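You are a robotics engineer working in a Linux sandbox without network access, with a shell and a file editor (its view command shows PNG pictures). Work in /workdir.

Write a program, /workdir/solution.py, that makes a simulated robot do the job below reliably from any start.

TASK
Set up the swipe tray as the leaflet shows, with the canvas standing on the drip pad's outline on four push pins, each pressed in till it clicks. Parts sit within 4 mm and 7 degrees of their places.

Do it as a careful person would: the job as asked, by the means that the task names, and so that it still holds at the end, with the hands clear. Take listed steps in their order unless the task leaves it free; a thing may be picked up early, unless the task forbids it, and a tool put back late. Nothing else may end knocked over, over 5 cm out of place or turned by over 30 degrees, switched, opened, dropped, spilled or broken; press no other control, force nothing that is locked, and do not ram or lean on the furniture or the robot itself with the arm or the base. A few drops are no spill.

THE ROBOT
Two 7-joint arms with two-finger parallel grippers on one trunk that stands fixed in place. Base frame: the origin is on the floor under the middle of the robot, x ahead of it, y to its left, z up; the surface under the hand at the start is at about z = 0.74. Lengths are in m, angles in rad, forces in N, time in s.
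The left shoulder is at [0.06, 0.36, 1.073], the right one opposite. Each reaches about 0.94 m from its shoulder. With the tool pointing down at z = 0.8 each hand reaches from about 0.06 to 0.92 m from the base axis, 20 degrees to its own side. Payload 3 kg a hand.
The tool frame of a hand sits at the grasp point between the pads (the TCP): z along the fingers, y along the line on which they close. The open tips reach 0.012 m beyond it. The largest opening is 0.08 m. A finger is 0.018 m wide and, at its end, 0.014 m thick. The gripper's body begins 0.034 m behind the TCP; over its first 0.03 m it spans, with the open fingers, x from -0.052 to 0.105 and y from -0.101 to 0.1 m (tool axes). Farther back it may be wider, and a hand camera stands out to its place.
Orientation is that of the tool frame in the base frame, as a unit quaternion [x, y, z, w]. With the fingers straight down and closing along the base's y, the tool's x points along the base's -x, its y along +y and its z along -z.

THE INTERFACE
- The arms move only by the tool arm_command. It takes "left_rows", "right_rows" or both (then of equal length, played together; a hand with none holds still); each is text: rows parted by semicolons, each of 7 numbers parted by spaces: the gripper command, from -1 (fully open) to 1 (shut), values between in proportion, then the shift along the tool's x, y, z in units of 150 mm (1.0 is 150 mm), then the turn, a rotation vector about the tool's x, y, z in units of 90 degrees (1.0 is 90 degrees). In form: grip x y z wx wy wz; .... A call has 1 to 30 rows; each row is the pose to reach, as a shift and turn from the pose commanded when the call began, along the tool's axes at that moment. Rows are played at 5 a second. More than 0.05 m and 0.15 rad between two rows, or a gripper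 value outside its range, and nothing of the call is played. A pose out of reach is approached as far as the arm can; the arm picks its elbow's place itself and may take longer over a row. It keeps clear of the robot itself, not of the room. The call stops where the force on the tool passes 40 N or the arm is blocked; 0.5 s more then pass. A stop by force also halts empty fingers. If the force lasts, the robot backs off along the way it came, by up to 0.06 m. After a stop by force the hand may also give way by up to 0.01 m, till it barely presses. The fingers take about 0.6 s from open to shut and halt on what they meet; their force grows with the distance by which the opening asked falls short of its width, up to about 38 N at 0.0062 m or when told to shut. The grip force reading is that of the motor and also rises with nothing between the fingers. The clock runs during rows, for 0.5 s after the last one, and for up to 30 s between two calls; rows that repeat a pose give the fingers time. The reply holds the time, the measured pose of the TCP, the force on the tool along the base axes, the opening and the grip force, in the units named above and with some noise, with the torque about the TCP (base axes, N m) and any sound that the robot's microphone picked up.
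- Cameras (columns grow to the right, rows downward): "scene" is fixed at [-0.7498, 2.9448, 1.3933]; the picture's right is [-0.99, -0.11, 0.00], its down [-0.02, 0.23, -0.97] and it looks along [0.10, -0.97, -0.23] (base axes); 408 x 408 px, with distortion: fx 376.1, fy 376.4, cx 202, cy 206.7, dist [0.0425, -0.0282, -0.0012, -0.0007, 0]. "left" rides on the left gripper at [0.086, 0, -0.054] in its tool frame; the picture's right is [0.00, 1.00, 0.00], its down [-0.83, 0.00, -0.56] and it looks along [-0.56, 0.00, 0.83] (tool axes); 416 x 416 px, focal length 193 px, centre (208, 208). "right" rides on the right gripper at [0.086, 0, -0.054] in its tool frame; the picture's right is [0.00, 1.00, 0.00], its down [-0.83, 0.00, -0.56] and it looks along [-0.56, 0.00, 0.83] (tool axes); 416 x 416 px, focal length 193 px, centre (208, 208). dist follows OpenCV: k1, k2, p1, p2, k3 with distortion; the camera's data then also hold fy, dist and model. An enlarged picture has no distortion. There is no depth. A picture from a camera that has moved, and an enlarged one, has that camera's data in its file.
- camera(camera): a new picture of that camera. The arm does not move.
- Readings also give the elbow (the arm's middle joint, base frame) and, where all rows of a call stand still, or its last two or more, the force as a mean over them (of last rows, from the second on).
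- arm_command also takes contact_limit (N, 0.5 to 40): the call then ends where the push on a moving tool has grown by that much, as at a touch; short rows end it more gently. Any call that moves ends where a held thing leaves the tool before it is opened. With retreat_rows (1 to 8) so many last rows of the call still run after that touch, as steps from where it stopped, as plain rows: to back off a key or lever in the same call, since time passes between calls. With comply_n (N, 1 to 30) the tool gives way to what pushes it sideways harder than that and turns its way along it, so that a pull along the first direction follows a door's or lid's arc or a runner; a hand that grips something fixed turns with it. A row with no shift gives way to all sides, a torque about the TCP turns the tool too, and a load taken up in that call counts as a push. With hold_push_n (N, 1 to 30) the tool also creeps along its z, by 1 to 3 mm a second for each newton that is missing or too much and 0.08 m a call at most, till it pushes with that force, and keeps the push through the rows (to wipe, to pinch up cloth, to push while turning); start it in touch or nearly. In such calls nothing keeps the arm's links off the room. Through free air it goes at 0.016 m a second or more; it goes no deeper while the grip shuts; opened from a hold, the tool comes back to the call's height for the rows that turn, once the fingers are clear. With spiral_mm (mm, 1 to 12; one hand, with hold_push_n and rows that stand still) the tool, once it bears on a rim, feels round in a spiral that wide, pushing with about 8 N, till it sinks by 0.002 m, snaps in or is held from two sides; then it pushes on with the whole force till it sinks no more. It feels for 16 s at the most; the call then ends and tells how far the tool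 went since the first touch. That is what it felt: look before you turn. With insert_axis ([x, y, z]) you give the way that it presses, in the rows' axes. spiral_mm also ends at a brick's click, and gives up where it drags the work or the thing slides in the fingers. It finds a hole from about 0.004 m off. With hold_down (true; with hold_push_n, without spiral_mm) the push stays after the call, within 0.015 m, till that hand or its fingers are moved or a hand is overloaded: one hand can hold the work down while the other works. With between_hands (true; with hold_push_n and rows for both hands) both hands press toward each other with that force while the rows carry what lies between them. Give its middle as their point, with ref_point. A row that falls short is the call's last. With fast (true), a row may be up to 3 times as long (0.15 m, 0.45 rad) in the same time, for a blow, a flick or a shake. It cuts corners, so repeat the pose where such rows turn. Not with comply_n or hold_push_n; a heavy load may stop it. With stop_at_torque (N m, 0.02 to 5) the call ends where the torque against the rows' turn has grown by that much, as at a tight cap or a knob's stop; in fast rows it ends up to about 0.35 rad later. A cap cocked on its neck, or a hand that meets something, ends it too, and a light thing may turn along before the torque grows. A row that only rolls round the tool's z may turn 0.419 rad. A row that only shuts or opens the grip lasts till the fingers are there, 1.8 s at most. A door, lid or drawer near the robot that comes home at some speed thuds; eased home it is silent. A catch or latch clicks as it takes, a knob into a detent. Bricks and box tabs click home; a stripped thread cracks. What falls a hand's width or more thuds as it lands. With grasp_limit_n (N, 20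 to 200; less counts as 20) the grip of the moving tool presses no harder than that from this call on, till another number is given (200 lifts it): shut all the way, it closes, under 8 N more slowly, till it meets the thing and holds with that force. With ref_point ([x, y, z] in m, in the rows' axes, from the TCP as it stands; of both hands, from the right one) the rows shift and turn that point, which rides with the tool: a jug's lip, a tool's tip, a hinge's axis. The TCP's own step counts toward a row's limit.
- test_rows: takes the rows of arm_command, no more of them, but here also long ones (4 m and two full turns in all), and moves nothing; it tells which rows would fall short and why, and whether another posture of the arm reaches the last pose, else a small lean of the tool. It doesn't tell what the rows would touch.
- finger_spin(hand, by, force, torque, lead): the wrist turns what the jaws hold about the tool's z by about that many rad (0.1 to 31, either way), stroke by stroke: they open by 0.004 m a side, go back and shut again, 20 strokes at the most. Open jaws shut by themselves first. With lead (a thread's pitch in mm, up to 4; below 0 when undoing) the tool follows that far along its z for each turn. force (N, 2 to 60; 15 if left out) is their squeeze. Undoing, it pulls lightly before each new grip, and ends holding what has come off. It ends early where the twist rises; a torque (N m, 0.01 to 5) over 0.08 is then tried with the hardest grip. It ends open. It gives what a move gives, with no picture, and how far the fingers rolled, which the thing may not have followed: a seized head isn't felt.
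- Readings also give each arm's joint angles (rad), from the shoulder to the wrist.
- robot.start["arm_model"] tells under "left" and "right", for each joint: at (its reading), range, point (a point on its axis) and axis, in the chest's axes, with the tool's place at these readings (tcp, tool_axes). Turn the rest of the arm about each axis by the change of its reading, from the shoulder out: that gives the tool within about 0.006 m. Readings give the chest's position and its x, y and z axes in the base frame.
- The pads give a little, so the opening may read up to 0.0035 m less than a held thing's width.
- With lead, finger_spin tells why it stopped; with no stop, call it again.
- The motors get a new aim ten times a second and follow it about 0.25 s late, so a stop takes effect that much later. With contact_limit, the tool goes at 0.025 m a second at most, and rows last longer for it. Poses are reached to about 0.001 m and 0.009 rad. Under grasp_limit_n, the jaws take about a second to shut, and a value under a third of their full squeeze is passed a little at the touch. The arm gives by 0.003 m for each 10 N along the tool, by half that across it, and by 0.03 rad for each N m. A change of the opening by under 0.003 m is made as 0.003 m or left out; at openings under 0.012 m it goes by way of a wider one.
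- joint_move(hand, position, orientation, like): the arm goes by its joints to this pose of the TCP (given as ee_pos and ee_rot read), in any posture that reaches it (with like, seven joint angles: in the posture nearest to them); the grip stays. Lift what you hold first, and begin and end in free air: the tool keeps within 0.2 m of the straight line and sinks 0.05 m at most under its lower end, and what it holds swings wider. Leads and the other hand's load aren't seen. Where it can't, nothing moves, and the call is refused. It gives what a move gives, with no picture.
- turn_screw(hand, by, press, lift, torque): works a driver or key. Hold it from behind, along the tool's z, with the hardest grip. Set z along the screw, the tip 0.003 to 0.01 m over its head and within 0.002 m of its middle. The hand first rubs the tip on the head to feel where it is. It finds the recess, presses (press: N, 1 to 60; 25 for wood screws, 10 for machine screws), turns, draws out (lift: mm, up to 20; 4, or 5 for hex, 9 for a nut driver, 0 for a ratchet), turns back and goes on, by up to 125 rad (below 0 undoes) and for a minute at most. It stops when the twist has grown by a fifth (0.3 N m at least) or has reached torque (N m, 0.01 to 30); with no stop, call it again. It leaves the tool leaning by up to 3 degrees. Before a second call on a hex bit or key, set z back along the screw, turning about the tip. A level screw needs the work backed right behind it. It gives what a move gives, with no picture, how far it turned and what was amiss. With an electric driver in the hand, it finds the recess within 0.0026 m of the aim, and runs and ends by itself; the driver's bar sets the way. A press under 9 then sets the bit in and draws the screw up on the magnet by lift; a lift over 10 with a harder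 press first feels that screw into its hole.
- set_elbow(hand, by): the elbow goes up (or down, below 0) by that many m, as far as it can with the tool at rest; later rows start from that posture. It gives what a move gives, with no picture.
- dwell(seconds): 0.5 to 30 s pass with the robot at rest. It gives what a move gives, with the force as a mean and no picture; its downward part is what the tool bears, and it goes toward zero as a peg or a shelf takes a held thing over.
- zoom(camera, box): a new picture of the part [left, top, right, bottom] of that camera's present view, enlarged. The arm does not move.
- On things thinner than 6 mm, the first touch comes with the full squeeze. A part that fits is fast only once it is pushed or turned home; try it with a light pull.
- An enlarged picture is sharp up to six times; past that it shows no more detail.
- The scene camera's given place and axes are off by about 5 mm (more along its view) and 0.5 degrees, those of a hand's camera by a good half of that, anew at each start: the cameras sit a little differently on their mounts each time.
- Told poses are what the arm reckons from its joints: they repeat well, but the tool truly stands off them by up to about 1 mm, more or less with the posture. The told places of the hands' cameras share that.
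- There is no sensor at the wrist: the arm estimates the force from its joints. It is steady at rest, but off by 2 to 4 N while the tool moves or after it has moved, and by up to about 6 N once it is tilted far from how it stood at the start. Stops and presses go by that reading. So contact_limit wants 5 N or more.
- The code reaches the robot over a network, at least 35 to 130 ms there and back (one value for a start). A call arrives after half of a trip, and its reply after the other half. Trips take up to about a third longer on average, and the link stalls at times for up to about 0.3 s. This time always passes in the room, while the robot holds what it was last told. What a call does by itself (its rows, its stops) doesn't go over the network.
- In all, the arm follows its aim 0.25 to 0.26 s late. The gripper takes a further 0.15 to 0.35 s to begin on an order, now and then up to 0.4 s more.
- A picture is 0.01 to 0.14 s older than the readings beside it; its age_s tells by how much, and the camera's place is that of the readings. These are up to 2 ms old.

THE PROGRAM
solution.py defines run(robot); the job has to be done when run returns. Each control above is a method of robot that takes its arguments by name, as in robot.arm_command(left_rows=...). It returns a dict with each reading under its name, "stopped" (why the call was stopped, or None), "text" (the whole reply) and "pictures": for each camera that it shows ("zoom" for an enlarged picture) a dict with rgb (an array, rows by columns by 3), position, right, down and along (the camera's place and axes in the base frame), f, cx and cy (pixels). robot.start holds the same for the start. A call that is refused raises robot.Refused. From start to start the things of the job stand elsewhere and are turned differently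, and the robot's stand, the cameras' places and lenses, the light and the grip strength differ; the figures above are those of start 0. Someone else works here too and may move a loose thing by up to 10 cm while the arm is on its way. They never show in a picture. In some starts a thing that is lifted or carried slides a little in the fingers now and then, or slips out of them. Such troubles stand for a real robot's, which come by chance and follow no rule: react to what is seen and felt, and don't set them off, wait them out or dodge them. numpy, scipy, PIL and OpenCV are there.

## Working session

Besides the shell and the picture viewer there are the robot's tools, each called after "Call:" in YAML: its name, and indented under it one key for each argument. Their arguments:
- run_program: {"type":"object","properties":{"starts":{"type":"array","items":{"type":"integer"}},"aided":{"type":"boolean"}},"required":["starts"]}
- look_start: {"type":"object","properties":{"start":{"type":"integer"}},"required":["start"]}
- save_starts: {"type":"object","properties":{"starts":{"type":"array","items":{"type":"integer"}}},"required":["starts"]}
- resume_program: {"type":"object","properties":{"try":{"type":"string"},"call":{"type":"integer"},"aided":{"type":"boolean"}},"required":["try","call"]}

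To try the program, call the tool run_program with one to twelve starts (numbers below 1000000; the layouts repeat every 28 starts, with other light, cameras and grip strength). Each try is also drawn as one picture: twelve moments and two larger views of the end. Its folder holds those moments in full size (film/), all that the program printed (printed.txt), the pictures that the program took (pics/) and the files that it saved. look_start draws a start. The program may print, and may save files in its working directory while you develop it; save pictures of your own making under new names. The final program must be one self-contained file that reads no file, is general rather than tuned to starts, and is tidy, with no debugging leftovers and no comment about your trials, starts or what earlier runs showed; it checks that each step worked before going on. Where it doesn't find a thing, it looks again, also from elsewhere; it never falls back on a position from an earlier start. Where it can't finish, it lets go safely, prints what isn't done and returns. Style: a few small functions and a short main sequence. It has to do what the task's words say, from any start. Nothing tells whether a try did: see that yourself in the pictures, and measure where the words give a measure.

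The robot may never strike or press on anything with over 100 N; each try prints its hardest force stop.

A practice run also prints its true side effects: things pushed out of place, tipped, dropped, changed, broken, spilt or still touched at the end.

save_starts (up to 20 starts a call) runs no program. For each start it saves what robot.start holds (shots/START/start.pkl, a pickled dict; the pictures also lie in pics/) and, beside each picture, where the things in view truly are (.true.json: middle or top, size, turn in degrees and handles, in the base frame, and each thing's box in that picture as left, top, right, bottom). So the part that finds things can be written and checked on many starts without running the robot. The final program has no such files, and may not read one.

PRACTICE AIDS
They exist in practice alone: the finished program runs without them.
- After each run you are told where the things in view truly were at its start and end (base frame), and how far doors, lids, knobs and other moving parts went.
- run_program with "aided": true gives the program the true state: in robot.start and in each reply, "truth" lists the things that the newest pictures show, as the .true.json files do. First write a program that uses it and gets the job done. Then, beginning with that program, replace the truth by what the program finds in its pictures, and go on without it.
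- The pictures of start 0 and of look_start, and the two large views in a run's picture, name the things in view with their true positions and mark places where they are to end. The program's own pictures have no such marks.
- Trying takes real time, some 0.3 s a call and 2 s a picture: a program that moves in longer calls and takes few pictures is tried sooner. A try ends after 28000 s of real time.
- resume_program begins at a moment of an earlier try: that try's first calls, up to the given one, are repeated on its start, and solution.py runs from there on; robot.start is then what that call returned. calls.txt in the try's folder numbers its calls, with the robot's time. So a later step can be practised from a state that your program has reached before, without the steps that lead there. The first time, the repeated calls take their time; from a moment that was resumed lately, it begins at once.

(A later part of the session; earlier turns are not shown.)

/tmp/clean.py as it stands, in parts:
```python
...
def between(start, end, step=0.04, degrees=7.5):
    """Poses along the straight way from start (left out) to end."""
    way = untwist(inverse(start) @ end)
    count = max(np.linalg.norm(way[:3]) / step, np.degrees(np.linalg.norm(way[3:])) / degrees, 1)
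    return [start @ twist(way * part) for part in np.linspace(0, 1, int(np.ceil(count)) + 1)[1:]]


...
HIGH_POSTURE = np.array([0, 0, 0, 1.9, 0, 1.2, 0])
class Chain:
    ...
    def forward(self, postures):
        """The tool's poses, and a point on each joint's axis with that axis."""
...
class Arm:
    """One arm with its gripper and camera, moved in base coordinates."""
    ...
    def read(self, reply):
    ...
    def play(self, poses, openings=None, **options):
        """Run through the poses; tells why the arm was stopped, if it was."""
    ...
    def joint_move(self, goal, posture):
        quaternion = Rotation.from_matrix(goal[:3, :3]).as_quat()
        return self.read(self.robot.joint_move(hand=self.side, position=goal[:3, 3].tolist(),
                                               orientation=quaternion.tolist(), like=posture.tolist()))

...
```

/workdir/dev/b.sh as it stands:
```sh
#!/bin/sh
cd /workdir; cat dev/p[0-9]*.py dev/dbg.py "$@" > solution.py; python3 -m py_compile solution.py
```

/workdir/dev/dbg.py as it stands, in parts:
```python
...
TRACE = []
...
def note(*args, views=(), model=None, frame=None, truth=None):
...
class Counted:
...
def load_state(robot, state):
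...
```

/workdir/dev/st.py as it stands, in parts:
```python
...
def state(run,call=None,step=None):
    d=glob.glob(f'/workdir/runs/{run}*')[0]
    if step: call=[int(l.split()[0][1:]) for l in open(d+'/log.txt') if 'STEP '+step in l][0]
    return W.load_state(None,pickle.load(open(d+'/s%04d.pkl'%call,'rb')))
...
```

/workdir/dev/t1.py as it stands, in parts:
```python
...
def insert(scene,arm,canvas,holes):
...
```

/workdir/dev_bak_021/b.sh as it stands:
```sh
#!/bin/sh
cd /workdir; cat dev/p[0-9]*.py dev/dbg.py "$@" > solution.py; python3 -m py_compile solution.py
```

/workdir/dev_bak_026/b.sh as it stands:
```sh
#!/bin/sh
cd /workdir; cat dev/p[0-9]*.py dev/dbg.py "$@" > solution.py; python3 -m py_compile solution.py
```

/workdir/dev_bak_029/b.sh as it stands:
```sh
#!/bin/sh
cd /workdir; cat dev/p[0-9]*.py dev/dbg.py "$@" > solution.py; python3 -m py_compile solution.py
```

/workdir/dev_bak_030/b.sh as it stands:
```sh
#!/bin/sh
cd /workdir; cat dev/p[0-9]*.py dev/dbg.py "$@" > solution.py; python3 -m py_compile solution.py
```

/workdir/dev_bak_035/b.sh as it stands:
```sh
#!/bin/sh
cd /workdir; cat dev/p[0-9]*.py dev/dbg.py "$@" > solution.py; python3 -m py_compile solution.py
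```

```bash
cd /workdir; cut -c1-250 runs/041*/log.txt
```

```text
c500        joint_move left [-0.532, -0.735, -0.246, 2.389, 0.41, 1.689, -1.911] [-0.0819, 0.3, 1.361] [0.3176, 0.5012, 1.2183] [-0.54, -0.74, -0.24, 2.39, 0.41, 1.69, -1.92] 
c500        joint_move right [0.215, -1.166, -0.155, 2.704, 0.407, 1.314, -1.136] [-0.1899, -0.4282, 1.2719] [0.316, -0.2696, 1.2173] [-0.54, -0.74, -0.24, 2.39, 0.41, 1.69, -1.92] 
c501        joint_move right [0.01, 0.003, -0.01, 1.895, -0.002, 1.204, 0.0] [0.143, -0.36, 1.3889] [0.6295, -0.3595, 1.1395] [0.0, 0.0, 0.0, 1.9, 0.0, 1.2, 0.0] 
c502        joint_move right [1.225, -0.456, -1.002, 2.782, -0.504, 1.103, -2.971] [0.0922, -0.477, 1.376] [0.3358, -0.292, 0.9052] [1.25, -0.47, -1.03, 2.78, -0.52, 1.11, -2.96] 
c504        joint_move right [-0.101, -0.499, -0.138, 2.831, 0.255, 1.093, -2.456] [-0.0198, -0.3632, 1.3899] [0.3485, -0.3812, 0.9666] [-0.1, -0.49, -0.14, 2.83, 0.25, 1.09, -2.46] 
c505 inspect umber pot [305.4 -307.7 761.5 | tilt 0.3 dir -34.9 yaw -14.6] 0.7079 [-2.0, -0.1, -1.1] []  #0
c505 plan umber pot 0 right 2.908 
c506        joint_move right [0.279, -0.229, -0.108, 2.955, 0.051, 0.763, -3.011] [0.071, -0.3659, 1.399] [0.3056, -0.3073, 0.8564] [0.27, -0.23, -0.1, 2.96, 0.06, 0.76, -3.02] 
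c507        arm_command right [0.286, -0.145, -0.115, 2.955, 0.073, 0.681, -3.03] [0.0971, -0.3591, 1.3981] [0.3055, -0.3088, 0.8364] [] 
c509 confirm [305.2 -307.5 761.5 | tilt 0.3 dir -34.9 yaw 0.0] 0.7195 [-0.2, 0.2, -0.0] #1
c510        arm_command right [0.305, 0.105, -0.093, 2.925, 0.187, 0.466, -3.114] [0.172, -0.3329, 1.379] [0.3057, -0.307, 0.7818] [] 
c511 gripped right umber pot [305.4 -307.1 781.8 | tilt 160.2 dir 179.3 yaw 0.0] [6.9 0.7 19.1 | tilt 160.4 dir -179.8 yaw -0.0] 0.04999 0.0491 4 
c512 lifted [-0.8, 0.0, -1.5] 0.1 
c512 carry 23 0 [785.5, 794.9, 821.0] 
c513        arm_command right [0.302, 0.002, -0.105, 2.95, 0.136, 0.536, -3.074] [0.1409, -0.3441, 1.3891] [0.3046, -0.3073, 0.8031] [] 
c514        arm_command right [0.565, 0.635, 0.026, 1.847, 0.52, 0.705, -1.915] [0.2731, -0.2221, 1.2789] [0.573, 0.0251, 0.8214] [] 
c515 board [426.9 113.6 752.8 | tilt 0.0 dir -54.1 yaw -0.2] 0.7988 0.7975 [-0.2, -1.4, -0.0] #2
c516 in hand umber pot [6.7 0.4 18.9 | tilt 160.5 dir -179.9 yaw -0.0] 0.5467 0.5467 [-0.2, -0.3, -0.2] 0.1294 0.0491  #3
c517 over [570.7 25.2 774.5 | tilt 0.0 dir -52.0 yaw 119.9] [571.4 25.6 821.2 | tilt 160.3 dir 119.4 yaw -60.0] 8 
c519        arm_command right [0.559, 0.688, 0.038, 1.836, 0.524, 0.668, -1.925] [0.282, -0.217, 1.2649] [0.5709, 0.0243, 0.7946] [] 
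c519 down [0.0, 0.0, 0.0] [-0.2, -1.2, -0.1] [1.2, 0.9, 0.0] 
c521        arm_command right [0.56, 0.574, 0.03, 1.864, 0.485, 0.747, -1.873] [0.263, -0.23, 1.2931] [0.5708, 0.0248, 0.8498] [] 
c522        joint_move right [0.068, 0.003, -0.07, 1.894, 0.002, 1.208, 0.0] [0.143, -0.3599, 1.3889] [0.6291, -0.3604, 1.1405] [0.0, 0.0, 0.0, 1.9, 0.0, 1.2, 0.0] 
c523        arm_command right [0.07, -0.012, -0.065, 1.712, -0.007, 1.393, 0.005] [0.139, -0.3599, 1.3898] [0.6281, -0.3592, 1.2195] [] 
c524        joint_move right [0.363, -1.192, -0.241, 2.704, 0.293, 1.278, -1.028] [-0.18, -0.4719, 1.264] [0.3155, -0.2698, 1.2203] [0.35, -1.19, -0.23, 2.7, 0.3, 1.28, -1.04] 
c526        joint_move left [0.374, 0.314, 0.197, 2.126, 0.052, 0.538, -0.534] [0.2171, 0.281, 1.3492] [0.5696, 0.0276, 0.9223] [0.37, 0.32, 0.2, 2.12, 0.06, 0.54, -0.54] 
c528        joint_move left [0.225, 0.48, 0.368, 1.808, -0.072, 1.047, -2.536] [0.2619, 0.2829, 1.318] [0.5731, 0.0231, 0.922] [0.26, 0.47, 0.33, 1.81, -0.05, 1.04, -2.54] 
c529 inspect umber pot [570.5 24.7 774.8 | tilt 0.4 dir -63.4 yaw 0.1] 0.7252 [0.1, 0.8, 0.4] [0.73]  #4
```

```bash
cd /workdir; cat > /tmp/x_probe.py <<'E'
def run(robot):
    a = Arm.__new__(Arm)
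    def show(tag, s): print(tag, s['right_joint angles'], s['right_ee_pos'], s['right_elbow'], s['stopped'], [l for l in s['text'].split('\n') if l and not l.startswith(('left','right_','chest','time','right joints'))])
    def jm(tag, s, dz=0.0, like=True, pos=None, rot=None):
        try:
            k = dict(like=like if isinstance(like, list) else s['right_joint angles']) if like else {}
            r = robot.joint_move(hand='right', position=pos or (np.array(s['right_ee_pos']) + [0,0,dz]).tolist(), orientation=rot or s['right_ee_rot'], **k)
            show(tag, r); return r
        except robot.Refused as e:
            print(tag, 'REFUSED', e); return s
    s = robot.start; show('start', s)
    s = jm('up 2cm', s, 0.02)
    for i in range(3):
        s = robot.set_elbow(hand='right', by=0.3); show('elbow up', s)
    s = jm('up 2cm', s, 0.02)
    s = jm('high', s, like=[0,0,0,1.9,0,1.2,0], pos=[0.6295,-0.3595,1.1395], rot=Rotation.from_matrix(HP).as_quat().tolist())
    s = robot.set_elbow(hand='right', by=-0.05); show('elbow down', s)
E
python3 - <<'E' >> /tmp/x_probe.py
from dev.st import *
sc=state('039_start154',499)
print('HP = np.array(%r)'%sc.right.chain.forward(HIGH_POSTURE[None])[0][0][:3,:3].tolist())
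E
tail -1 /tmp/x_probe.py; dev/b.sh /tmp/x_probe.py
```

```text
HP = np.array([[-0.9991361249904628, 0.00016088545214069217, 0.04155692306840836], [0.00016375770655317797, 0.9999999844326698, 6.571205289214408e-05], [-0.04155691184936473, 7.24605523049147e-05, -0.9991361357828132]])
```

Call:
resume_program:
  try: "039_start154"
  call: 513

```text
start 154: the program ran to its end; ended at 1005 s after 7 calls; force stops 0; side effects: sw umber is still touched; picture: runs/042_start154/film.png
truly, at the start (base frame, m): small blank canvas middle [0.44, 0.42, 0.757], turned 0.0 degrees; white paint pot middle [0.466, -0.289, 0.771], turned 61.0 degrees; copper paint pot middle [0.471, -0.191, 0.771], turned 49.0 degrees; teal paint pot middle [0.609, -0.338, 0.762], turned 47.0 degrees; yellow paint pot middle [0.562, -0.172, 0.771], turned -89.0 degrees; swipe card middle [0.617, -0.15, 0.787], turned 0.0 degrees; dotting stylus middle [0.615, -0.246, 0.814], turned -90.0 degrees; giant push pin middle [0.586, 0.374, 0.761], turned -139.0 degrees; giant push pin middle [0.59, 0.573, 0.756], turned 60.0 degrees; giant push pin middle [0.57, 0.419, 0.761], turned 113.0 degrees; giant push pin middle [0.627, 0.342, 0.761], turned -136.0 degrees; swipe tray leaflet middle [0.769, 0.108, 0.873], turned -91.0 degrees; swipe board middle [0.485, 0.115, 0.767], turned -90.0 degrees; swipe tray middle [0.47, 0.115, 0.773], turned -90.0 degrees
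truly, at the end (base frame, m): small blank canvas middle [0.427, 0.115, 0.785], turned -90.0 degrees; white paint pot middle [0.57, 0.266, 0.775], turned -29.0 degrees; copper paint pot middle [0.569, 0.206, 0.775], turned 19.0 degrees; teal paint pot middle [0.572, 0.145, 0.775], turned -56.0 degrees; navy paint pot middle [0.57, 0.086, 0.775], turned 71.0 degrees; umber paint pot middle [0.304, -0.308, 0.887], turned 91.0 degrees; yellow paint pot middle [0.562, -0.172, 0.771], turned -89.0 degrees; swipe card middle [0.617, -0.15, 0.787], turned 0.0 degrees; dotting stylus middle [0.615, -0.246, 0.814], turned -90.0 degrees; giant push pin middle [0.488, 0.202, 0.769], turned -166.0 degrees; giant push pin middle [0.366, 0.029, 0.769], turned 31.0 degrees; giant push pin middle [0.366, 0.202, 0.77], turned 164.0 degrees
start [1.599, -0.377, -1.134, 2.889, 2.169, -0.405, -2.293] [0.3045, -0.3076, 0.8666] [0.1368, -0.4421, 1.3801] None []
up 2cm [1.504, -0.442, -1.051, 2.862, 2.258, -0.487, -2.405] [0.3047, -0.3081, 0.887] [0.1249, -0.4619, 1.3761] None []
elbow up [1.203, -0.248, -0.881, 2.78, 2.712, -0.382, -2.95] [0.3044, -0.3083, 0.8867] [0.1099, -0.408, 1.392] None ['right hand out of reach, approached as far as the arm can: row 1']
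elbow up [1.203, -0.248, -0.881, 2.78, 2.71, -0.382, -2.948] [0.3044, -0.3081, 0.8867] [0.1099, -0.408, 1.392] None ['right hand out of reach, approached as far as the arm can: row 1']
elbow up [1.203, -0.248, -0.881, 2.78, 2.71, -0.382, -2.948] [0.3044, -0.3081, 0.8868] [0.1099, -0.408, 1.392] None ['right hand out of reach, approached as far as the arm can: row 1']
up 2cm [1.19, -0.34, -0.833, 2.784, 2.632, -0.471, -2.848] [0.3042, -0.3083, 0.9068] [0.0969, -0.432, 1.3889] None []
high REFUSED it found no way there; nothing moved
elbow down [1.443, -0.501, -0.986, 2.841, 2.314, -0.565, -2.47] [0.3045, -0.3081, 0.9067] [0.1141, -0.4789, 1.3719] None ['right hand out of reach, approached as far as the arm can: row 1']
```

Call:
resume_program:
  try: "039_start154"
  call: 529

```text
start 154: the program ran to its end; ended at 1024 s after 7 calls; force stops 0; side effects: sw umber is still touched; picture: runs/043_start154/film.png
truly, at the start (base frame, m): small blank canvas middle [0.44, 0.42, 0.757], turned 0.0 degrees; white paint pot middle [0.466, -0.289, 0.771], turned 61.0 degrees; copper paint pot middle [0.471, -0.191, 0.771], turned 49.0 degrees; teal paint pot middle [0.609, -0.338, 0.762], turned 47.0 degrees; yellow paint pot middle [0.562, -0.172, 0.771], turned -89.0 degrees; swipe card middle [0.617, -0.15, 0.787], turned 0.0 degrees; dotting stylus middle [0.615, -0.246, 0.814], turned -90.0 degrees; giant push pin middle [0.586, 0.374, 0.761], turned -139.0 degrees; giant push pin middle [0.59, 0.573, 0.756], turned 60.0 degrees; giant push pin middle [0.57, 0.419, 0.761], turned 113.0 degrees; giant push pin middle [0.627, 0.342, 0.761], turned -136.0 degrees; swipe tray leaflet middle [0.769, 0.108, 0.873], turned -91.0 degrees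; swipe board middle [0.485, 0.115, 0.767], turned -90.0 degrees; swipe tray middle [0.47, 0.115, 0.773], turned -90.0 degrees
truly, at the end (base frame, m): small blank canvas middle [0.427, 0.115, 0.785], turned -90.0 degrees; white paint pot middle [0.57, 0.266, 0.775], turned -29.0 degrees; copper paint pot middle [0.569, 0.206, 0.775], turned 19.0 degrees; teal paint pot middle [0.572, 0.145, 0.775], turned -56.0 degrees; navy paint pot middle [0.57, 0.086, 0.775], turned 71.0 degrees; umber paint pot middle [0.654, -0.131, 1.447], turned 126.0 degrees; yellow paint pot middle [0.562, -0.172, 0.771], turned -89.0 degrees; swipe card middle [0.617, -0.15, 0.787], turned 0.0 degrees; dotting stylus middle [0.615, -0.246, 0.814], turned -90.0 degrees; giant push pin middle [0.488, 0.202, 0.769], turned -166.0 degrees; giant push pin middle [0.366, 0.202, 0.77], turned 164.0 degrees
start [2.194, -0.815, -1.0, 1.545, 1.77, -0.576, -3.641] [0.6369, -0.1414, 1.4502] [0.233, -0.4811, 1.3219] None []
up 2cm REFUSED it found no way there; nothing moved
elbow up [2.194, -0.815, -1.0, 1.545, 1.77, -0.576, -3.641] [0.6369, -0.1414, 1.4502] [0.233, -0.4811, 1.3219] None ['right hand out of reach, approached as far as the arm can: row 1']
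elbow up [2.194, -0.815, -1.0, 1.545, 1.77, -0.576, -3.641] [0.6369, -0.1414, 1.4502] [0.233, -0.4811, 1.3219] None ['right hand out of reach, approached as far as the arm can: row 1']
elbow up [2.194, -0.815, -1.0, 1.545, 1.77, -0.576, -3.641] [0.6369, -0.1414, 1.4502] [0.233, -0.4811, 1.3219] None ['right hand out of reach, approached as far as the arm can: row 1']
up 2cm REFUSED it found no way there; nothing moved
high REFUSED it found no way there; nothing moved
elbow down [2.194, -0.815, -1.0, 1.545, 1.77, -0.576, -3.641] [0.6369, -0.1414, 1.4502] [0.233, -0.4811, 1.3219] None ['right hand out of reach, approached as far as the arm can: row 1']
```

```bash
cd /workdir; cat /tmp/mall.py; ls dev; cat dev/mock.py 2>/dev/null | head -120; grep -h taken runs/03[89]_start*/log.txt | cut -c1-160 | head -30
```

```text
import sys; sys.path.insert(0,'/workdir')
from dev.mock import *
import multiprocessing as mp
def f(n): dry(n)
if __name__=='__main__': mp.Pool(2,maxtasksperchild=1).map(f,[int(a) for a in sys.argv[1:]],1)
b.sh
base.py
cal0.py
census.py
dbg.py
ed.py
ef.py
ev.py
final.py
lay.py
layouts.pkl
layouts.py
lg.py
mock.py
p1_core.py
p2_shapes.py
p3_sight.py
p4_arm.py
p4b_ground.py
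p5_things.py
p6_scene.py
p7_handle.py
p8_steps.py
p9_main.py
rs.sh
st.py
stub.py
sv.py
t1.py
t2.py
t3.py
vw.py
x_drop.py
x_once.py
"""Kinematic stand-in for the robot: tests planning only."""
from dev.vw import *
import dev.vw as W
L=pickle.load(open('dev/layouts.pkl','rb'))
LOG=[]
def note(*a,**k): LOG.append(a)
W.note=note
class Rb:
    class Refused(Exception): pass
def setp(arm,q):
    arm.posture=q; arm.tool=arm.chain.forward(q[None])[0][0]
    if arm.held: arm.held.frame=arm.tool@arm.hold
def play(self,poses,openings=None,**o):
    for p in poses:
        q,ok=self.chain.solve(p[None],[self.posture],steps=12); setp(self,q[0])
    if openings is not None: self.opening=self.width=openings[-1]
    STAT['calls']+=1
Arm.play=play
def swing(self,goal,posture): setp(self,posture); STAT['calls']+=1
Arm.swing=swing
class V:
    colours=lambda s,p:np.full((1,3),np.nan)
    def hide(self,*a): pass
    hide_hand=hide
Arm.zoom=lambda *a:V()
STAT={'calls':0}
def make(n,seed=0):
    rng=np.random.default_rng(seed*100+n)
    r=Rb(); r.start=pickle.load(open(f'shots/{n}/start.pkl','rb')); S=Scene(r)
    tr,fr=L[n]; T={}
    for t in tr: T[t['name']]=t
    tray=T['swipe tray']['centre']; S.board.frame=pose([tray[0]-0.043,tray[1],0.7528]); S.corner=S.at(*TABLE_CORNER)
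    lf=T.get('swipe tray leaflet',dict(centre=[tray[0]+0.34,tray[1]-0.02],yaw=-90))
    S.leaflets=[Thing('l',LEAFLET,pose([*lf['centre'][:2],0.74],turn(Z,lf['yaw']+90))@pose(mm(55,0,0))),Thing('m',LEAFLET,pose(S.at(599,522,TABLE)))]
    c=T['small blank canvas']
    things=[Thing('canvas',canvas_model(()),pose(c['centre'],turn(Z,c['yaw'])))]+[Thing('pin',PIN,f) for f in fr]
    for name,m in POTS.items():
        t=T.get(name.replace(' ',' paint '))
        if t: things.append(Thing(name,m,pose(t['centre'],turn(Z,rng.uniform(0,360))@turn(Y,80 if t['tilt']>45 else 0))))
    things+=[Thing('card',CARD,S.board.frame@CARD.perches[0]),Thing('stylus',STYLUS,S.board.frame@STYLUS.perches[0])]
    return S,things

# ---- perception stubs and a whole dry run
def dry(n,verbose=False):
    S,things=make(n); truth={id(t):t.frame.copy() for t in things}
    W.spot_board=lambda scene:(W.glance(scene,scene.left,scene.at(50,0),0.35,0.5,(0,5)),scene.board.frame)[1]
    def leaf(scene): W.glance(scene,scene.left,scene.at(380,200,80),1,0.56,(0,35)); scene.clutter=0.13
    W.find_leaflets=leaf
    def cal(scene,arm):
        for d,by,lean in ((0.36,0,0),(0.3,-70,38),(0.3,50,33)): W.glance(scene,arm,scene.board.place,0.15,d,(by,lean))
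        arm.go([pose(scene.at(0,0,160),turn(Y,40)@DOWN)],scene.floor()); return scene.board.frame
    W.calibrate=cal
    def sv(scene):
        for z in (300,-300,0):
            for sp in W.STANDPOINTS: W.glance(scene,scene.right if z<0 else scene.left,scene.at(75,z),0.3,0.46,sp)
        [W.glance(scene, arm, scene.at(50, 0), 0.2, 0.36, (-45, 25)) for arm in scene.arms]
        scene.loose+=things; scene.clutter=0
    W.survey=sv
    W.measure=lambda *a:True; W.either_side=lambda t,v:[t.frame]; W.confirm=lambda *a:np.zeros(3); W.oversee=lambda *a:[1]; W.Scene.mask=lambda s,v,*a:v; W.weigh_up=lambda *a:False
    W.fit=lambda m,f,*a:(f,1)
    def ptc(arm,b): arm.move(b); arm.clicked=True; return True
    W.push_till_click=ptc
    if not hasattr(W,'_pick'): W._pick=W.pick
    def pk(scene,arm,thing,tool,posture,width,room):
        arm.want=width-0.001; STAT['picks'].append(thing.name[:3]+arm.side[0]+str(room)); W._pick(scene,arm,thing,tool,posture,width,room); arm.want=0.016
    W.pick=pk
    def grip(self,opening,**o): self.opening=opening; self.width=opening or getattr(self,'want',0.016); return self.width
    Arm.grip=grip
    STAT.update(calls=0,picks=[]); t0=time.process_time(); out='ok'
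    import traceback
    try:
        W.get_ready(S); [W.pin_canvas(S,k) for k in (1,2,3,4)]; W.stand_canvas(S)
        c=S.find('canvas'); f=c.frame
        for k,(dx,dy) in enumerate(((5,0),(-5,0),(0,5),(0,-5))):
            c.frame=shifted(f,mm(dx,dy,0)); W.nudge(S,c,f)
        c.frame=f
        for name in TRAY_PARTS:
            if S.named(name): W.put_in(S,name)
        for a in S.arms: S.park(a)
    except Trouble as e:
        out='FAIL %s '%e+' < '.join('%s:%d'%(f.name,f.lineno) for f in traceback.extract_tb(e.__traceback__)[::-1][:6])
    print([ (a[1],(a[2]*1000).round().astype(int).tolist()) if a[0]=='carry' else 'JOINTS' for a in LOG if a[0].startswith('carry')])
    print(n,out,STAT['calls'],'%.0fs'%(time.process_time()-t0),' '.join(STAT['picks']),flush=True); return S
c397 taken 0.0169 [1.0, 0.0, -3.1] [-2.0, 0.2, 0.2] [-0.1, 0.2, -0.0, 2.6, 1.5, 1.6, 1.3] 
c344 taken 0.017 [-0.9, -1.5, -1.8] [-3.1, -6.8, -2.4] [0.1, 0.1, 0.0, 2.7, 1.6, 1.5, 1.3] 
c381 taken 0.0168 [1.1, 2.1, -1.0] [-0.2, -1.2, -1.6] [0.2, 0.2, 0.3, 2.6, 2.0, 1.4, 1.3] 
c371 taken 0.0168 [-0.6, 0.5, -3.5] [-0.9, 0.4, -3.1] [-0.0, 0.4, 0.1, 2.3, 1.6, 1.5, 1.4] 
c388 taken 0.0168 [2.8, -1.8, -0.6] [-3.0, -1.9, -3.3] [0.0, 0.2, 0.1, 2.6, 1.6, 1.5, 1.3] 
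c400 taken 0.0168 [-0.2, 0.5, -1.9] [0.3, -2.7, -2.7] [-0.0, 0.3, -0.0, 2.4, 1.5, 1.6, 1.4] 
c338 taken 0.0168 [-0.5, -2.7, -2.3] [0.4, 0.5, -3.8] [0.2, 0.2, 0.1, 2.7, 1.9, 1.4, 1.3] 
c356 taken 0.0168 [-0.2, -2.4, -2.8] [-3.5, 4.1, -2.1] [0.0, 0.2, 0.1, 2.6, 1.6, 1.5, 1.3] 
c395 taken 0.0168 [-0.3, -1.8, -1.9] [-0.5, -2.0, -0.8] [0.1, 0.2, 0.1, 2.6, 1.7, 1.5, 1.3] 
c387 taken 0.0168 [-0.8, -0.3, -2.0] [0.7, -0.5, -3.3] [0.1, 0.2, 0.2, 2.5, 1.9, 1.4, 1.3] 
c419 taken 0.0169 [0.9, -0.1, -0.8] [-3.6, 0.9, -0.4] [0.1, 0.4, 0.2, 2.2, 1.8, 1.4, 1.4] 
c371 taken 0.017 [-1.8, 0.1, -2.9] [1.1, 1.5, 2.0] [0.2, 0.1, 0.2, 2.8, 2.0, 1.4, 1.2] 
c462 taken 0.017 [-0.5, 0.0, -1.8] [-0.7, -2.2, -2.1] [0.2, 0.2, 0.3, 2.6, 2.0, 1.4, 1.3] 
c414 taken 0.017 [0.5, 0.7, -1.2] [0.4, -1.1, 0.3] [-0.0, 0.3, -0.0, 2.4, 1.5, 1.6, 1.4] 
c388 taken 0.0168 [2.3, -0.4, -1.6] [3.4, -4.2, -2.5] [-0.0, 0.2, 0.1, 2.6, 1.6, 1.5, 1.3] 
c418 taken 0.0167 [0.7, 0.4, -6.2] [-0.7, -0.9, -1.2] [0.0, 0.2, 0.1, 2.6, 1.6, 1.5, 1.3] 
c347 taken 0.0169 [-0.3, -2.1, -0.4] [-0.5, 1.1, -0.6] [-0.0, 0.2, -0.0, 2.6, 1.5, 1.6, 1.3] 
c352 taken 0.0166 [2.0, -1.1, -1.6] [-2.1, -0.4, 1.7] [-0.0, 0.0, -0.1, 2.9, 1.5, 1.6, 1.2] 
c376 taken 0.0167 [0.0, -2.0, -3.2] [-0.8, -0.5, 2.0] [0.2, 0.3, 0.3, 2.4, 1.9, 1.3, 1.3] 
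c336 taken 0.0169 [-2.1, -1.1, -2.4] [-2.8, -2.2, 3.0] [0.1, 0.3, 0.2, 2.4, 1.8, 1.4, 1.4] 
c355 taken 0.017 [-0.5, -2.7, -2.4] [2.6, 1.1, 2.6] [0.2, 0.2, 0.3, 2.6, 2.0, 1.4, 1.3] 
c330 taken 0.017 [-0.3, 0.1, -4.8] [-0.1, -1.5, 1.2] [0.2, 0.2, 0.1, 2.6, 1.9, 1.4, 1.3] 
c375 taken 0.0169 [-1.0, -1.3, 0.5] [-0.4, -1.4, 3.0] [0.0, 0.4, 0.3, 2.2, 1.8, 1.3, 1.4] 
c344 taken 0.0167 [-2.4, 0.3, -2.3] [-1.5, -3.6, -0.8] [0.2, 0.1, 0.2, 2.8, 2.0, 1.4, 1.2] 
```

```bash
cd /workdir; cat > /tmp/mk.py <<'E'
import sys,glob,base64
b=base64.b64encode(open(glob.glob('runs/039_start154')[0]+'/s0499.pkl','rb').read())
open('/tmp/x_probe.py','w').write(f'''
def run(robot):
    import base64
    robot = Counted(robot); TRACE.append(1)
    scene = load_state(robot, pickle.loads(base64.b64decode({b!r})))
    for a in scene.arms: a.read(robot.start)
    arm = scene.right
    for k in range(4):
        way = np.linspace(arm.posture, HIGH_POSTURE, 41)
        tools = arm.chain.forward(way)[0]
        note('lowest', float(tools[:, 2, 3].min()))
        tools[:, 2, 3] = np.maximum(tools[:, 2, 3], min(arm.tool[2, 3], 0.95))
        rows = [row for pair in zip([arm.tool, *tools[1:]], tools[1:]) for row in between(*pair)]
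        for part in np.array_split(np.arange(len(rows)), 4):
            arm.play([rows[i] for i in part])
        try:
            arm.joint_move(tools[-1], HIGH_POSTURE); note('OK'); break
        except robot.Refused: pass
''')
E
python3 /tmp/mk.py; dev/b.sh /tmp/x_probe.py
```

```text
(no output)
```

Call:
resume_program:
  try: "039_start154"
  call: 513

```text
start 154: the program crashed; ended at 1005 s after 4 calls; force stops 0; side effects: none; picture: runs/044_start154/film.png
truly, at the start (base frame, m): small blank canvas middle [0.44, 0.42, 0.757], turned 0.0 degrees; white paint pot middle [0.466, -0.289, 0.771], turned 61.0 degrees; copper paint pot middle [0.471, -0.191, 0.771], turned 49.0 degrees; teal paint pot middle [0.609, -0.338, 0.762], turned 47.0 degrees; yellow paint pot middle [0.562, -0.172, 0.771], turned -89.0 degrees; swipe card middle [0.617, -0.15, 0.787], turned 0.0 degrees; dotting stylus middle [0.615, -0.246, 0.814], turned -90.0 degrees; giant push pin middle [0.586, 0.374, 0.761], turned -139.0 degrees; giant push pin middle [0.59, 0.573, 0.756], turned 60.0 degrees; giant push pin middle [0.57, 0.419, 0.761], turned 113.0 degrees; giant push pin middle [0.627, 0.342, 0.761], turned -136.0 degrees; swipe tray leaflet middle [0.769, 0.108, 0.873], turned -91.0 degrees; swipe board middle [0.485, 0.115, 0.767], turned -90.0 degrees; swipe tray middle [0.47, 0.115, 0.773], turned -90.0 degrees
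truly, at the end (base frame, m): small blank canvas middle [0.427, 0.115, 0.785], turned -90.0 degrees; white paint pot middle [0.57, 0.266, 0.775], turned -29.0 degrees; copper paint pot middle [0.569, 0.206, 0.775], turned 19.0 degrees; teal paint pot middle [0.572, 0.145, 0.775], turned -56.0 degrees; navy paint pot middle [0.57, 0.086, 0.775], turned 71.0 degrees; umber paint pot middle [0.372, -0.353, 0.762], turned 55.0 degrees; yellow paint pot middle [0.562, -0.172, 0.771], turned -89.0 degrees; swipe card middle [0.617, -0.15, 0.787], turned 0.0 degrees; dotting stylus middle [0.615, -0.246, 0.814], turned -90.0 degrees; giant push pin middle [0.488, 0.202, 0.769], turned -166.0 degrees; giant push pin middle [0.366, 0.202, 0.77], turned 164.0 degrees
Traceback (most recent call last):
  File "solution.py", line 2205, in run
    arm.play([rows[i] for i in part])
    ~~~~~~~~^^^^^^^^^^^^^^^^^^^^^^^^^
  File "solution.py", line 624, in play
    stopped = self.read(self.robot.arm_command(**{self.side + "_rows": rows}, **options))
                        ~~~~~~~~~~~~~~~~~~~~~~^^^^^^^^^^^^^^^^^^^^^^^^^^^^^^^^^^^^^^^^^^
  File "solution.py", line 2157, in call
    try: r = getattr(self.robot, name)(**k)
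             ~~~~~~~~~~~~~~~~~~~~~~~~~^^^^^
Refused: row 1 steps farther than a row can; nothing moved
```

Call:
resume_program:
  try: "039_start154"
  call: 529

```text
start 154: the program ran to its end; ended at 1033 s after 5 calls; force stops 0; side effects: none; picture: runs/045_start154/film.png
truly, at the start (base frame, m): small blank canvas middle [0.44, 0.42, 0.757], turned 0.0 degrees; white paint pot middle [0.466, -0.289, 0.771], turned 61.0 degrees; copper paint pot middle [0.471, -0.191, 0.771], turned 49.0 degrees; teal paint pot middle [0.609, -0.338, 0.762], turned 47.0 degrees; yellow paint pot middle [0.562, -0.172, 0.771], turned -89.0 degrees; swipe card middle [0.617, -0.15, 0.787], turned 0.0 degrees; dotting stylus middle [0.615, -0.246, 0.814], turned -90.0 degrees; giant push pin middle [0.586, 0.374, 0.761], turned -139.0 degrees; giant push pin middle [0.59, 0.573, 0.756], turned 60.0 degrees; giant push pin middle [0.57, 0.419, 0.761], turned 113.0 degrees; giant push pin middle [0.627, 0.342, 0.761], turned -136.0 degrees; swipe tray leaflet middle [0.769, 0.108, 0.873], turned -91.0 degrees; swipe board middle [0.485, 0.115, 0.767], turned -90.0 degrees; swipe tray middle [0.47, 0.115, 0.773], turned -90.0 degrees
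truly, at the end (base frame, m): small blank canvas middle [0.427, 0.115, 0.785], turned -90.0 degrees; white paint pot middle [0.57, 0.266, 0.775], turned -29.0 degrees; copper paint pot middle [0.569, 0.206, 0.775], turned 19.0 degrees; teal paint pot middle [0.572, 0.145, 0.775], turned -56.0 degrees; navy paint pot middle [0.57, 0.086, 0.775], turned 71.0 degrees; umber paint pot middle [1.073, -0.092, 0.761], turned 126.0 degrees; yellow paint pot middle [0.562, -0.172, 0.771], turned -89.0 degrees; swipe card middle [0.617, -0.15, 0.787], turned 0.0 degrees; dotting stylus middle [0.615, -0.246, 0.814], turned -90.0 degrees; giant push pin middle [0.488, 0.202, 0.769], turned -166.0 degrees; giant push pin middle [0.366, 0.202, 0.77], turned 164.0 degrees
```

```bash
cd /workdir; cut -c1-250 runs/044*/log.txt; echo; cut -c1-250 runs/045*/log.txt
```

```text
c0 lowest 0.867 
c1        arm_command left [-0.531, -0.733, -0.246, 2.388, 0.407, 1.691, -1.915] [-0.0809, 0.3001, 1.361] [0.318, 0.5008, 1.2183] [] 
c1        arm_command right [1.578, -0.463, -1.203, 2.552, 1.855, -0.204, -2.059] [0.138, -0.474, 1.369] [0.5123, -0.2608, 0.9751] [] 
c2        arm_command right [1.991, -0.798, -1.461, 1.92, 2.436, -0.574, -2.883] [0.2251, -0.527, 1.3001] [0.6054, -0.2293, 1.0893] [] 
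c3        arm_command right [2.054, -0.654, -1.651, 1.805, 2.871, -0.576, -3.267] [0.2252, -0.4969, 1.3197] [0.6109, -0.2266, 1.0972] [] 
c4    REFUSED arm_command row 1 steps farther than a row can; nothing moved None None [] [] 

c0 lowest 1.14 
c1        arm_command left [-0.531, -0.733, -0.246, 2.388, 0.407, 1.691, -1.915] [-0.0811, 0.3, 1.361] [0.318, 0.501, 1.2182] [] 
c1        arm_command right [1.532, -0.562, -0.71, 1.634, 1.356, -0.051, -2.667] [0.109, -0.477, 1.374] [0.5788, -0.2042, 1.6358] [] 
c1     arm_command ['heard: thud'] 
c2        arm_command right [0.941, -0.356, -0.419, 1.733, 0.843, 0.419, -1.667] [0.0641, -0.4119, 1.395] [0.5779, -0.1262, 1.5731] [] 
c3        arm_command right [0.525, -0.152, -0.304, 1.845, 0.276, 0.874, -0.616] [0.098, -0.3662, 1.397] [0.6542, -0.2066, 1.3075] [] 
c4        arm_command right [0.363, 0.002, -0.363, 1.897, 0.002, 1.206, 0.003] [0.143, -0.36, 1.3891] [0.6285, -0.3596, 1.1403] [] 
c5 OK 
```

```bash
cd /workdir; cp -r dev dev_bak_045; cat > /tmp/mj.py <<'E'
import sys; sys.path.insert(0,'/workdir')
from dev.mock import *
import dev.mock as M
import multiprocessing as mp, traceback
def f(n):
    rec=[]
    old=M.setp
    def setp(arm,q):
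        rec.append((abs(q[4])-q[5],arm.side,np.round(q,2).tolist(),[f.name for f in traceback.extract_stack()[-9:-2] if f.name not in ('travel','go','move','play','reach','f','dry','pk')])); old(arm,q)
    M.setp=setp
    dry(n)
    rec.sort(key=lambda r:-r[0]); seen=set()
    for r in rec:
        if r[0]>0.5 and tuple(r[3]) not in seen: seen.add(tuple(r[3])); print('   ',n,'%.2f'%r[0],*r[1:],flush=True)
if __name__=='__main__': mp.Pool(2,maxtasksperchild=1).map(f,[int(a) for a in sys.argv[1:]],1)
E
python3 /tmp/mj.py 14 23 24 1 3 9 | grep -v '^\[' | cut -c1-220
```

```text
23 ok 306 83s canl8 pinl2 pinl2 pinl4 pinl2 pinl4 pinl2 pinl2 pinl4 canl4 whir4 copr4 tear4 navr4 umbr2 carr8 styr2
    23 1.83 left [1.47, 0.98, -1.07, 2.62, 2.51, 0.68, -1.66] ['pin_canvas', 'install', 'advance', 'pick']
    23 1.80 left [1.5, 0.97, -1.11, 2.63, 2.48, 0.68, -1.64] ['install', 'advance', 'lay_off', 'deliver', 'carry']
    23 1.78 left [1.57, 0.79, -1.24, 2.67, 2.34, 0.56, -1.66] ['install', 'advance', 'pick']
    23 1.66 left [1.47, 0.86, -1.09, 2.6, 2.24, 0.59, -1.49] ['pin_canvas', 'install', 'advance', 'lay_off', 'deliver', 'carry']
    23 1.39 right [0.19, 0.42, 0.5, 2.4, 1.84, 0.44, -1.15] ['run', 'worker', 'mapstar', 'stand_canvas', 'stand_up']
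    23 1.18 right [0.12, 0.22, 0.53, 2.51, 1.69, 0.51, -0.96] ['mapstar', 'stand_canvas', 'stand_up']
    23 1.04 right [0.27, 0.3, 0.3, 2.49, 1.93, 0.89, -1.23] ['worker', 'mapstar', 'stand_canvas', 'stand_up']
    23 0.95 right [-0.36, 0.51, 0.24, 2.31, 1.31, 0.37, -2.39] ['put_in', 'install', 'advance', 'pick']
    23 0.91 right [-0.37, 0.45, 0.24, 2.37, 1.32, 0.4, -2.29] ['put_in', 'install', 'advance', 'lay_off', 'deliver', 'carry']
    23 0.65 left [0.41, -0.51, 0.13, 2.94, -0.95, 0.29, 1.4] ['mapstar', 'stand_canvas', 'hand_over']
    23 0.58 left [0.68, 0.37, 0.17, 2.57, -0.62, 0.04, 0.41] ['install', 'advance', 'lay_off', 'deliver', 'press_in', 'ptc']
14 ok 350 104s canl8 pinl2 pinl4 pinl2 pinl2 pinl2 pinl4 pinl4 pinl4 pinl4 pinl2 pinl2 canl8 whir4 copr4 tear2 navr4 yelr4 carr4 styr2
    14 1.97 left [-0.55, 0.19, 0.36, 2.6, -2.28, 0.31, -0.6] ['install', 'advance', 'pick']
    14 1.97 left [-0.59, 0.29, 0.4, 2.58, -2.35, 0.38, -0.55] ['pin_canvas', 'install', 'advance', 'pick']
    14 1.93 left [-0.68, 0.36, 0.48, 2.57, -2.38, 0.44, -0.55] ['install', 'advance', 'lay_off', 'deliver', 'carry']
    14 1.73 left [-0.62, 0.35, 0.47, 2.58, -2.17, 0.44, -0.74] ['pin_canvas', 'install', 'advance', 'lay_off', 'deliver', 'carry']
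    14 1.33 right [0.13, 0.59, 0.61, 2.19, 1.64, 0.31, -0.99] ['run', 'worker', 'mapstar', 'stand_canvas', 'stand_up']
    14 1.14 right [0.06, 0.4, 0.63, 2.31, 1.53, 0.39, -0.83] ['mapstar', 'stand_canvas', 'stand_up']
    14 1.10 right [0.2, 0.45, 0.43, 2.27, 1.87, 0.77, -1.16] ['worker', 'mapstar', 'stand_canvas', 'stand_up']
    14 1.02 left [0.37, -0.43, -0.08, 2.91, -1.23, 0.21, -1.69] ['mapstar', 'stand_canvas', 'hand_over']
    14 0.53 right [-0.0, 0.35, 0.26, 2.45, 1.06, 0.53, -0.1] ['put_in', 'install', 'advance', 'lay_off', 'deliver', 'carry']
    14 0.51 left [0.74, -0.8, -0.4, 2.96, -1.07, 0.56, -1.95] ['worker', 'mapstar', 'stand_canvas', 'hand_over']
24 ok 348 104s canl8 pinl4 pinl4 pinl4 pinl2 pinl4 pinl4 pinl4 pinl4 pinl4 pinl2 canl8 whir4 copr4 tear4 navr4 umbr4 umbr2 yelr4 carr4 styr2
    24 1.48 right [-0.31, 0.5, 0.17, 2.28, 1.73, 0.25, -2.39] ['put_in', 'install', 'advance', 'pick']
    24 1.44 right [-0.31, 0.46, 0.17, 2.3, 1.69, 0.25, -2.34] ['install', 'advance', 'lay_off', 'deliver', 'carry']
    24 1.36 right [-0.32, 0.48, 0.18, 2.28, 1.66, 0.3, -2.23] ['put_in', 'install', 'advance', 'lay_off', 'deliver', 'carry']
    24 1.25 right [-0.3, 0.34, 0.17, 2.38, 1.51, 0.26, -2.13] ['install', 'advance', 'pick']
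    24 0.55 right [0.09, 0.49, 0.13, 2.21, 1.29, 0.74, -0.92] ['run', 'worker', 'mapstar', 'stand_canvas', 'stand_up']
    24 0.54 left [1.38, 0.14, -0.72, 2.31, -0.9, 0.36, 1.48] ['mapstar', 'stand_canvas', 'hand_over']
1 ok 327 98s canl8 pinl4 pinl4 pinl2 pinl4 pinl4 pinl2 pinl4 pinl2 pinl2 canl8 whir4 copr4 tear4 umbr4 yelr2 yelr8 carr8 styr2
    1 1.55 left [0.19, 0.37, 0.04, 2.51, -2.0, 0.44, -0.46] ['pin_canvas', 'install', 'advance', 'pick']
    1 1.53 left [0.19, 0.34, 0.04, 2.53, -1.96, 0.43, -0.49] ['install', 'advance', 'lay_off', 'deliver', 'carry']
    1 1.43 left [0.2, 0.33, 0.06, 2.53, -1.84, 0.4, -0.49] ['pin_canvas', 'install', 'advance', 'lay_off', 'deliver', 'carry']
    1 1.41 left [0.18, 0.19, 0.03, 2.59, -1.8, 0.4, -0.67] ['install', 'advance', 'pick']
    1 0.91 right [0.14, 0.25, 0.18, 2.63, 1.6, 0.69, -1.19] ['run', 'worker', 'mapstar', 'stand_canvas', 'stand_up']
    1 0.83 left [0.53, 0.36, 0.25, 2.59, -0.87, 0.05, 0.57] ['install', 'advance', 'lay_off', 'deliver', 'press_in', 'ptc']
    1 0.71 left [0.45, 0.32, 0.34, 2.62, -0.78, 0.08, 0.49] ['pin_canvas', 'install', 'advance', 'lay_off', 'deliver', 'press_in']
    1 0.68 right [0.1, 0.06, 0.15, 2.71, 1.43, 0.75, -1.03] ['mapstar', 'stand_canvas', 'stand_up']
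    1 0.66 left [-0.82, 0.5, 0.82, 2.64, 0.99, 0.33, -2.59] ['pin_canvas', 'install', 'advance', 'lay_off', 'deliver', 'lay_down']
    1 0.64 left [-0.82, 0.45, 0.83, 2.65, 1.0, 0.36, -2.58] ['pin_canvas', 'install', 'advance', 'lay_off', 'deliver']
    1 0.55 right [0.06, 0.32, -0.03, 2.6, -1.28, 0.73, -0.34] ['put_in', 'install', 'advance', 'pick']
    1 0.51 left [0.33, 0.25, 0.48, 2.65, -0.63, 0.12, 0.37] ['install', 'advance', 'lay_off', 'deliver', 'press_in']
    1 0.51 right [0.09, 0.19, 0.08, 2.66, 1.6, 1.09, -1.25] ['worker', 'mapstar', 'stand_canvas', 'stand_up']
3 ok 312 81s canl8 pinl2 pinl2 pinl2 pinl4 pinl2 pinl2 pinl2 pinl2 pinl2 canl8 whir4 copr4 tear2 navr4 yelr4 carr8 styr2
    3 1.66 left [0.1, 0.41, 0.22, 2.45, 2.0, 0.34, 0.42] ['pin_canvas', 'install', 'advance', 'pick']
    3 1.63 left [0.1, 0.37, 0.23, 2.47, 1.96, 0.33, 0.47] ['install', 'advance', 'lay_off', 'deliver', 'carry']
    3 1.56 left [0.11, 0.37, 0.23, 2.47, 1.88, 0.32, 0.45] ['pin_canvas', 'install', 'advance', 'lay_off', 'deliver', 'carry']
    3 1.47 left [0.08, 0.23, 0.26, 2.54, 1.79, 0.33, 0.68] ['install', 'advance', 'pick']
    3 1.08 right [0.15, 0.3, 0.31, 2.57, 1.7, 0.62, -1.18] ['run', 'worker', 'mapstar', 'stand_canvas', 'stand_up']
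    3 0.86 right [0.1, 0.09, 0.3, 2.66, 1.54, 0.68, -1.01] ['mapstar', 'stand_canvas', 'stand_up']
    3 0.70 right [0.14, 0.21, 0.18, 2.62, 1.72, 1.03, -1.24] ['worker', 'mapstar', 'stand_canvas', 'stand_up']
    3 0.51 left [0.34, -0.32, 0.48, 2.75, -0.88, 0.38, -1.53] ['mapstar', 'stand_canvas', 'hand_over']
9 ok 319 75s canl8 pinl2 pinl2 pinl4 pinl2 pinl2 pinl2 pinl2 pinl2 canl8 whir4 copr4 tear4 navr2 umbr2 yelr4 carr8 styr2
    9 2.63 right [1.38, -0.23, -0.88, 2.9, 2.28, -0.35, -1.82] ['put_in', 'install', 'advance', 'pick']
    9 2.48 right [1.43, -0.12, -0.92, 2.91, 2.24, -0.24, -1.75] ['install', 'advance', 'pick']
    9 2.16 right [1.53, 0.18, -0.94, 2.92, 2.21, 0.05, -1.59] ['install', 'advance', 'lay_off', 'deliver', 'carry']
    9 2.14 right [1.51, 0.23, -0.91, 2.92, 2.23, 0.1, -1.59] ['put_in', 'install', 'advance', 'pick', 'work_loose']
    9 2.01 right [1.46, 0.18, -0.86, 2.9, 2.07, 0.05, -1.53] ['put_in', 'install', 'advance', 'lay_off', 'deliver', 'carry']
    9 1.70 left [-0.04, 0.36, 0.14, 2.53, -2.14, 0.44, -0.44] ['pin_canvas', 'install', 'advance', 'pick']
    9 1.60 left [-0.03, 0.32, 0.17, 2.57, -2.03, 0.43, -0.44] ['pin_canvas', 'install', 'advance', 'lay_off', 'deliver', 'carry']
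    9 1.25 right [0.14, 0.36, 0.44, 2.49, 1.78, 0.52, -1.17] ['run', 'worker', 'mapstar', 'stand_canvas', 'stand_up']
    9 1.03 right [0.08, 0.15, 0.45, 2.6, 1.63, 0.6, -0.98] ['mapstar', 'stand_canvas', 'stand_up']
    9 0.88 right [0.18, 0.25, 0.27, 2.56, 1.83, 0.95, -1.23] ['worker', 'mapstar', 'stand_canvas', 'stand_up']
    9 0.61 left [-0.23, -0.84, 1.33, 2.87, 0.95, 0.33, 0.24] ['mapstar', 'stand_canvas', 'hand_over']
    9 0.61 right [1.17, 0.54, -0.65, 2.31, 1.09, 0.48, -1.7] ['put_in', 'install', 'advance', 'lay_off', 'deliver', 'set_down']
    9 0.51 left [0.26, 0.37, 0.21, 2.58, -0.55, 0.04, 0.21] ['install', 'advance', 'lay_off', 'deliver', 'press_in', 'ptc']
```

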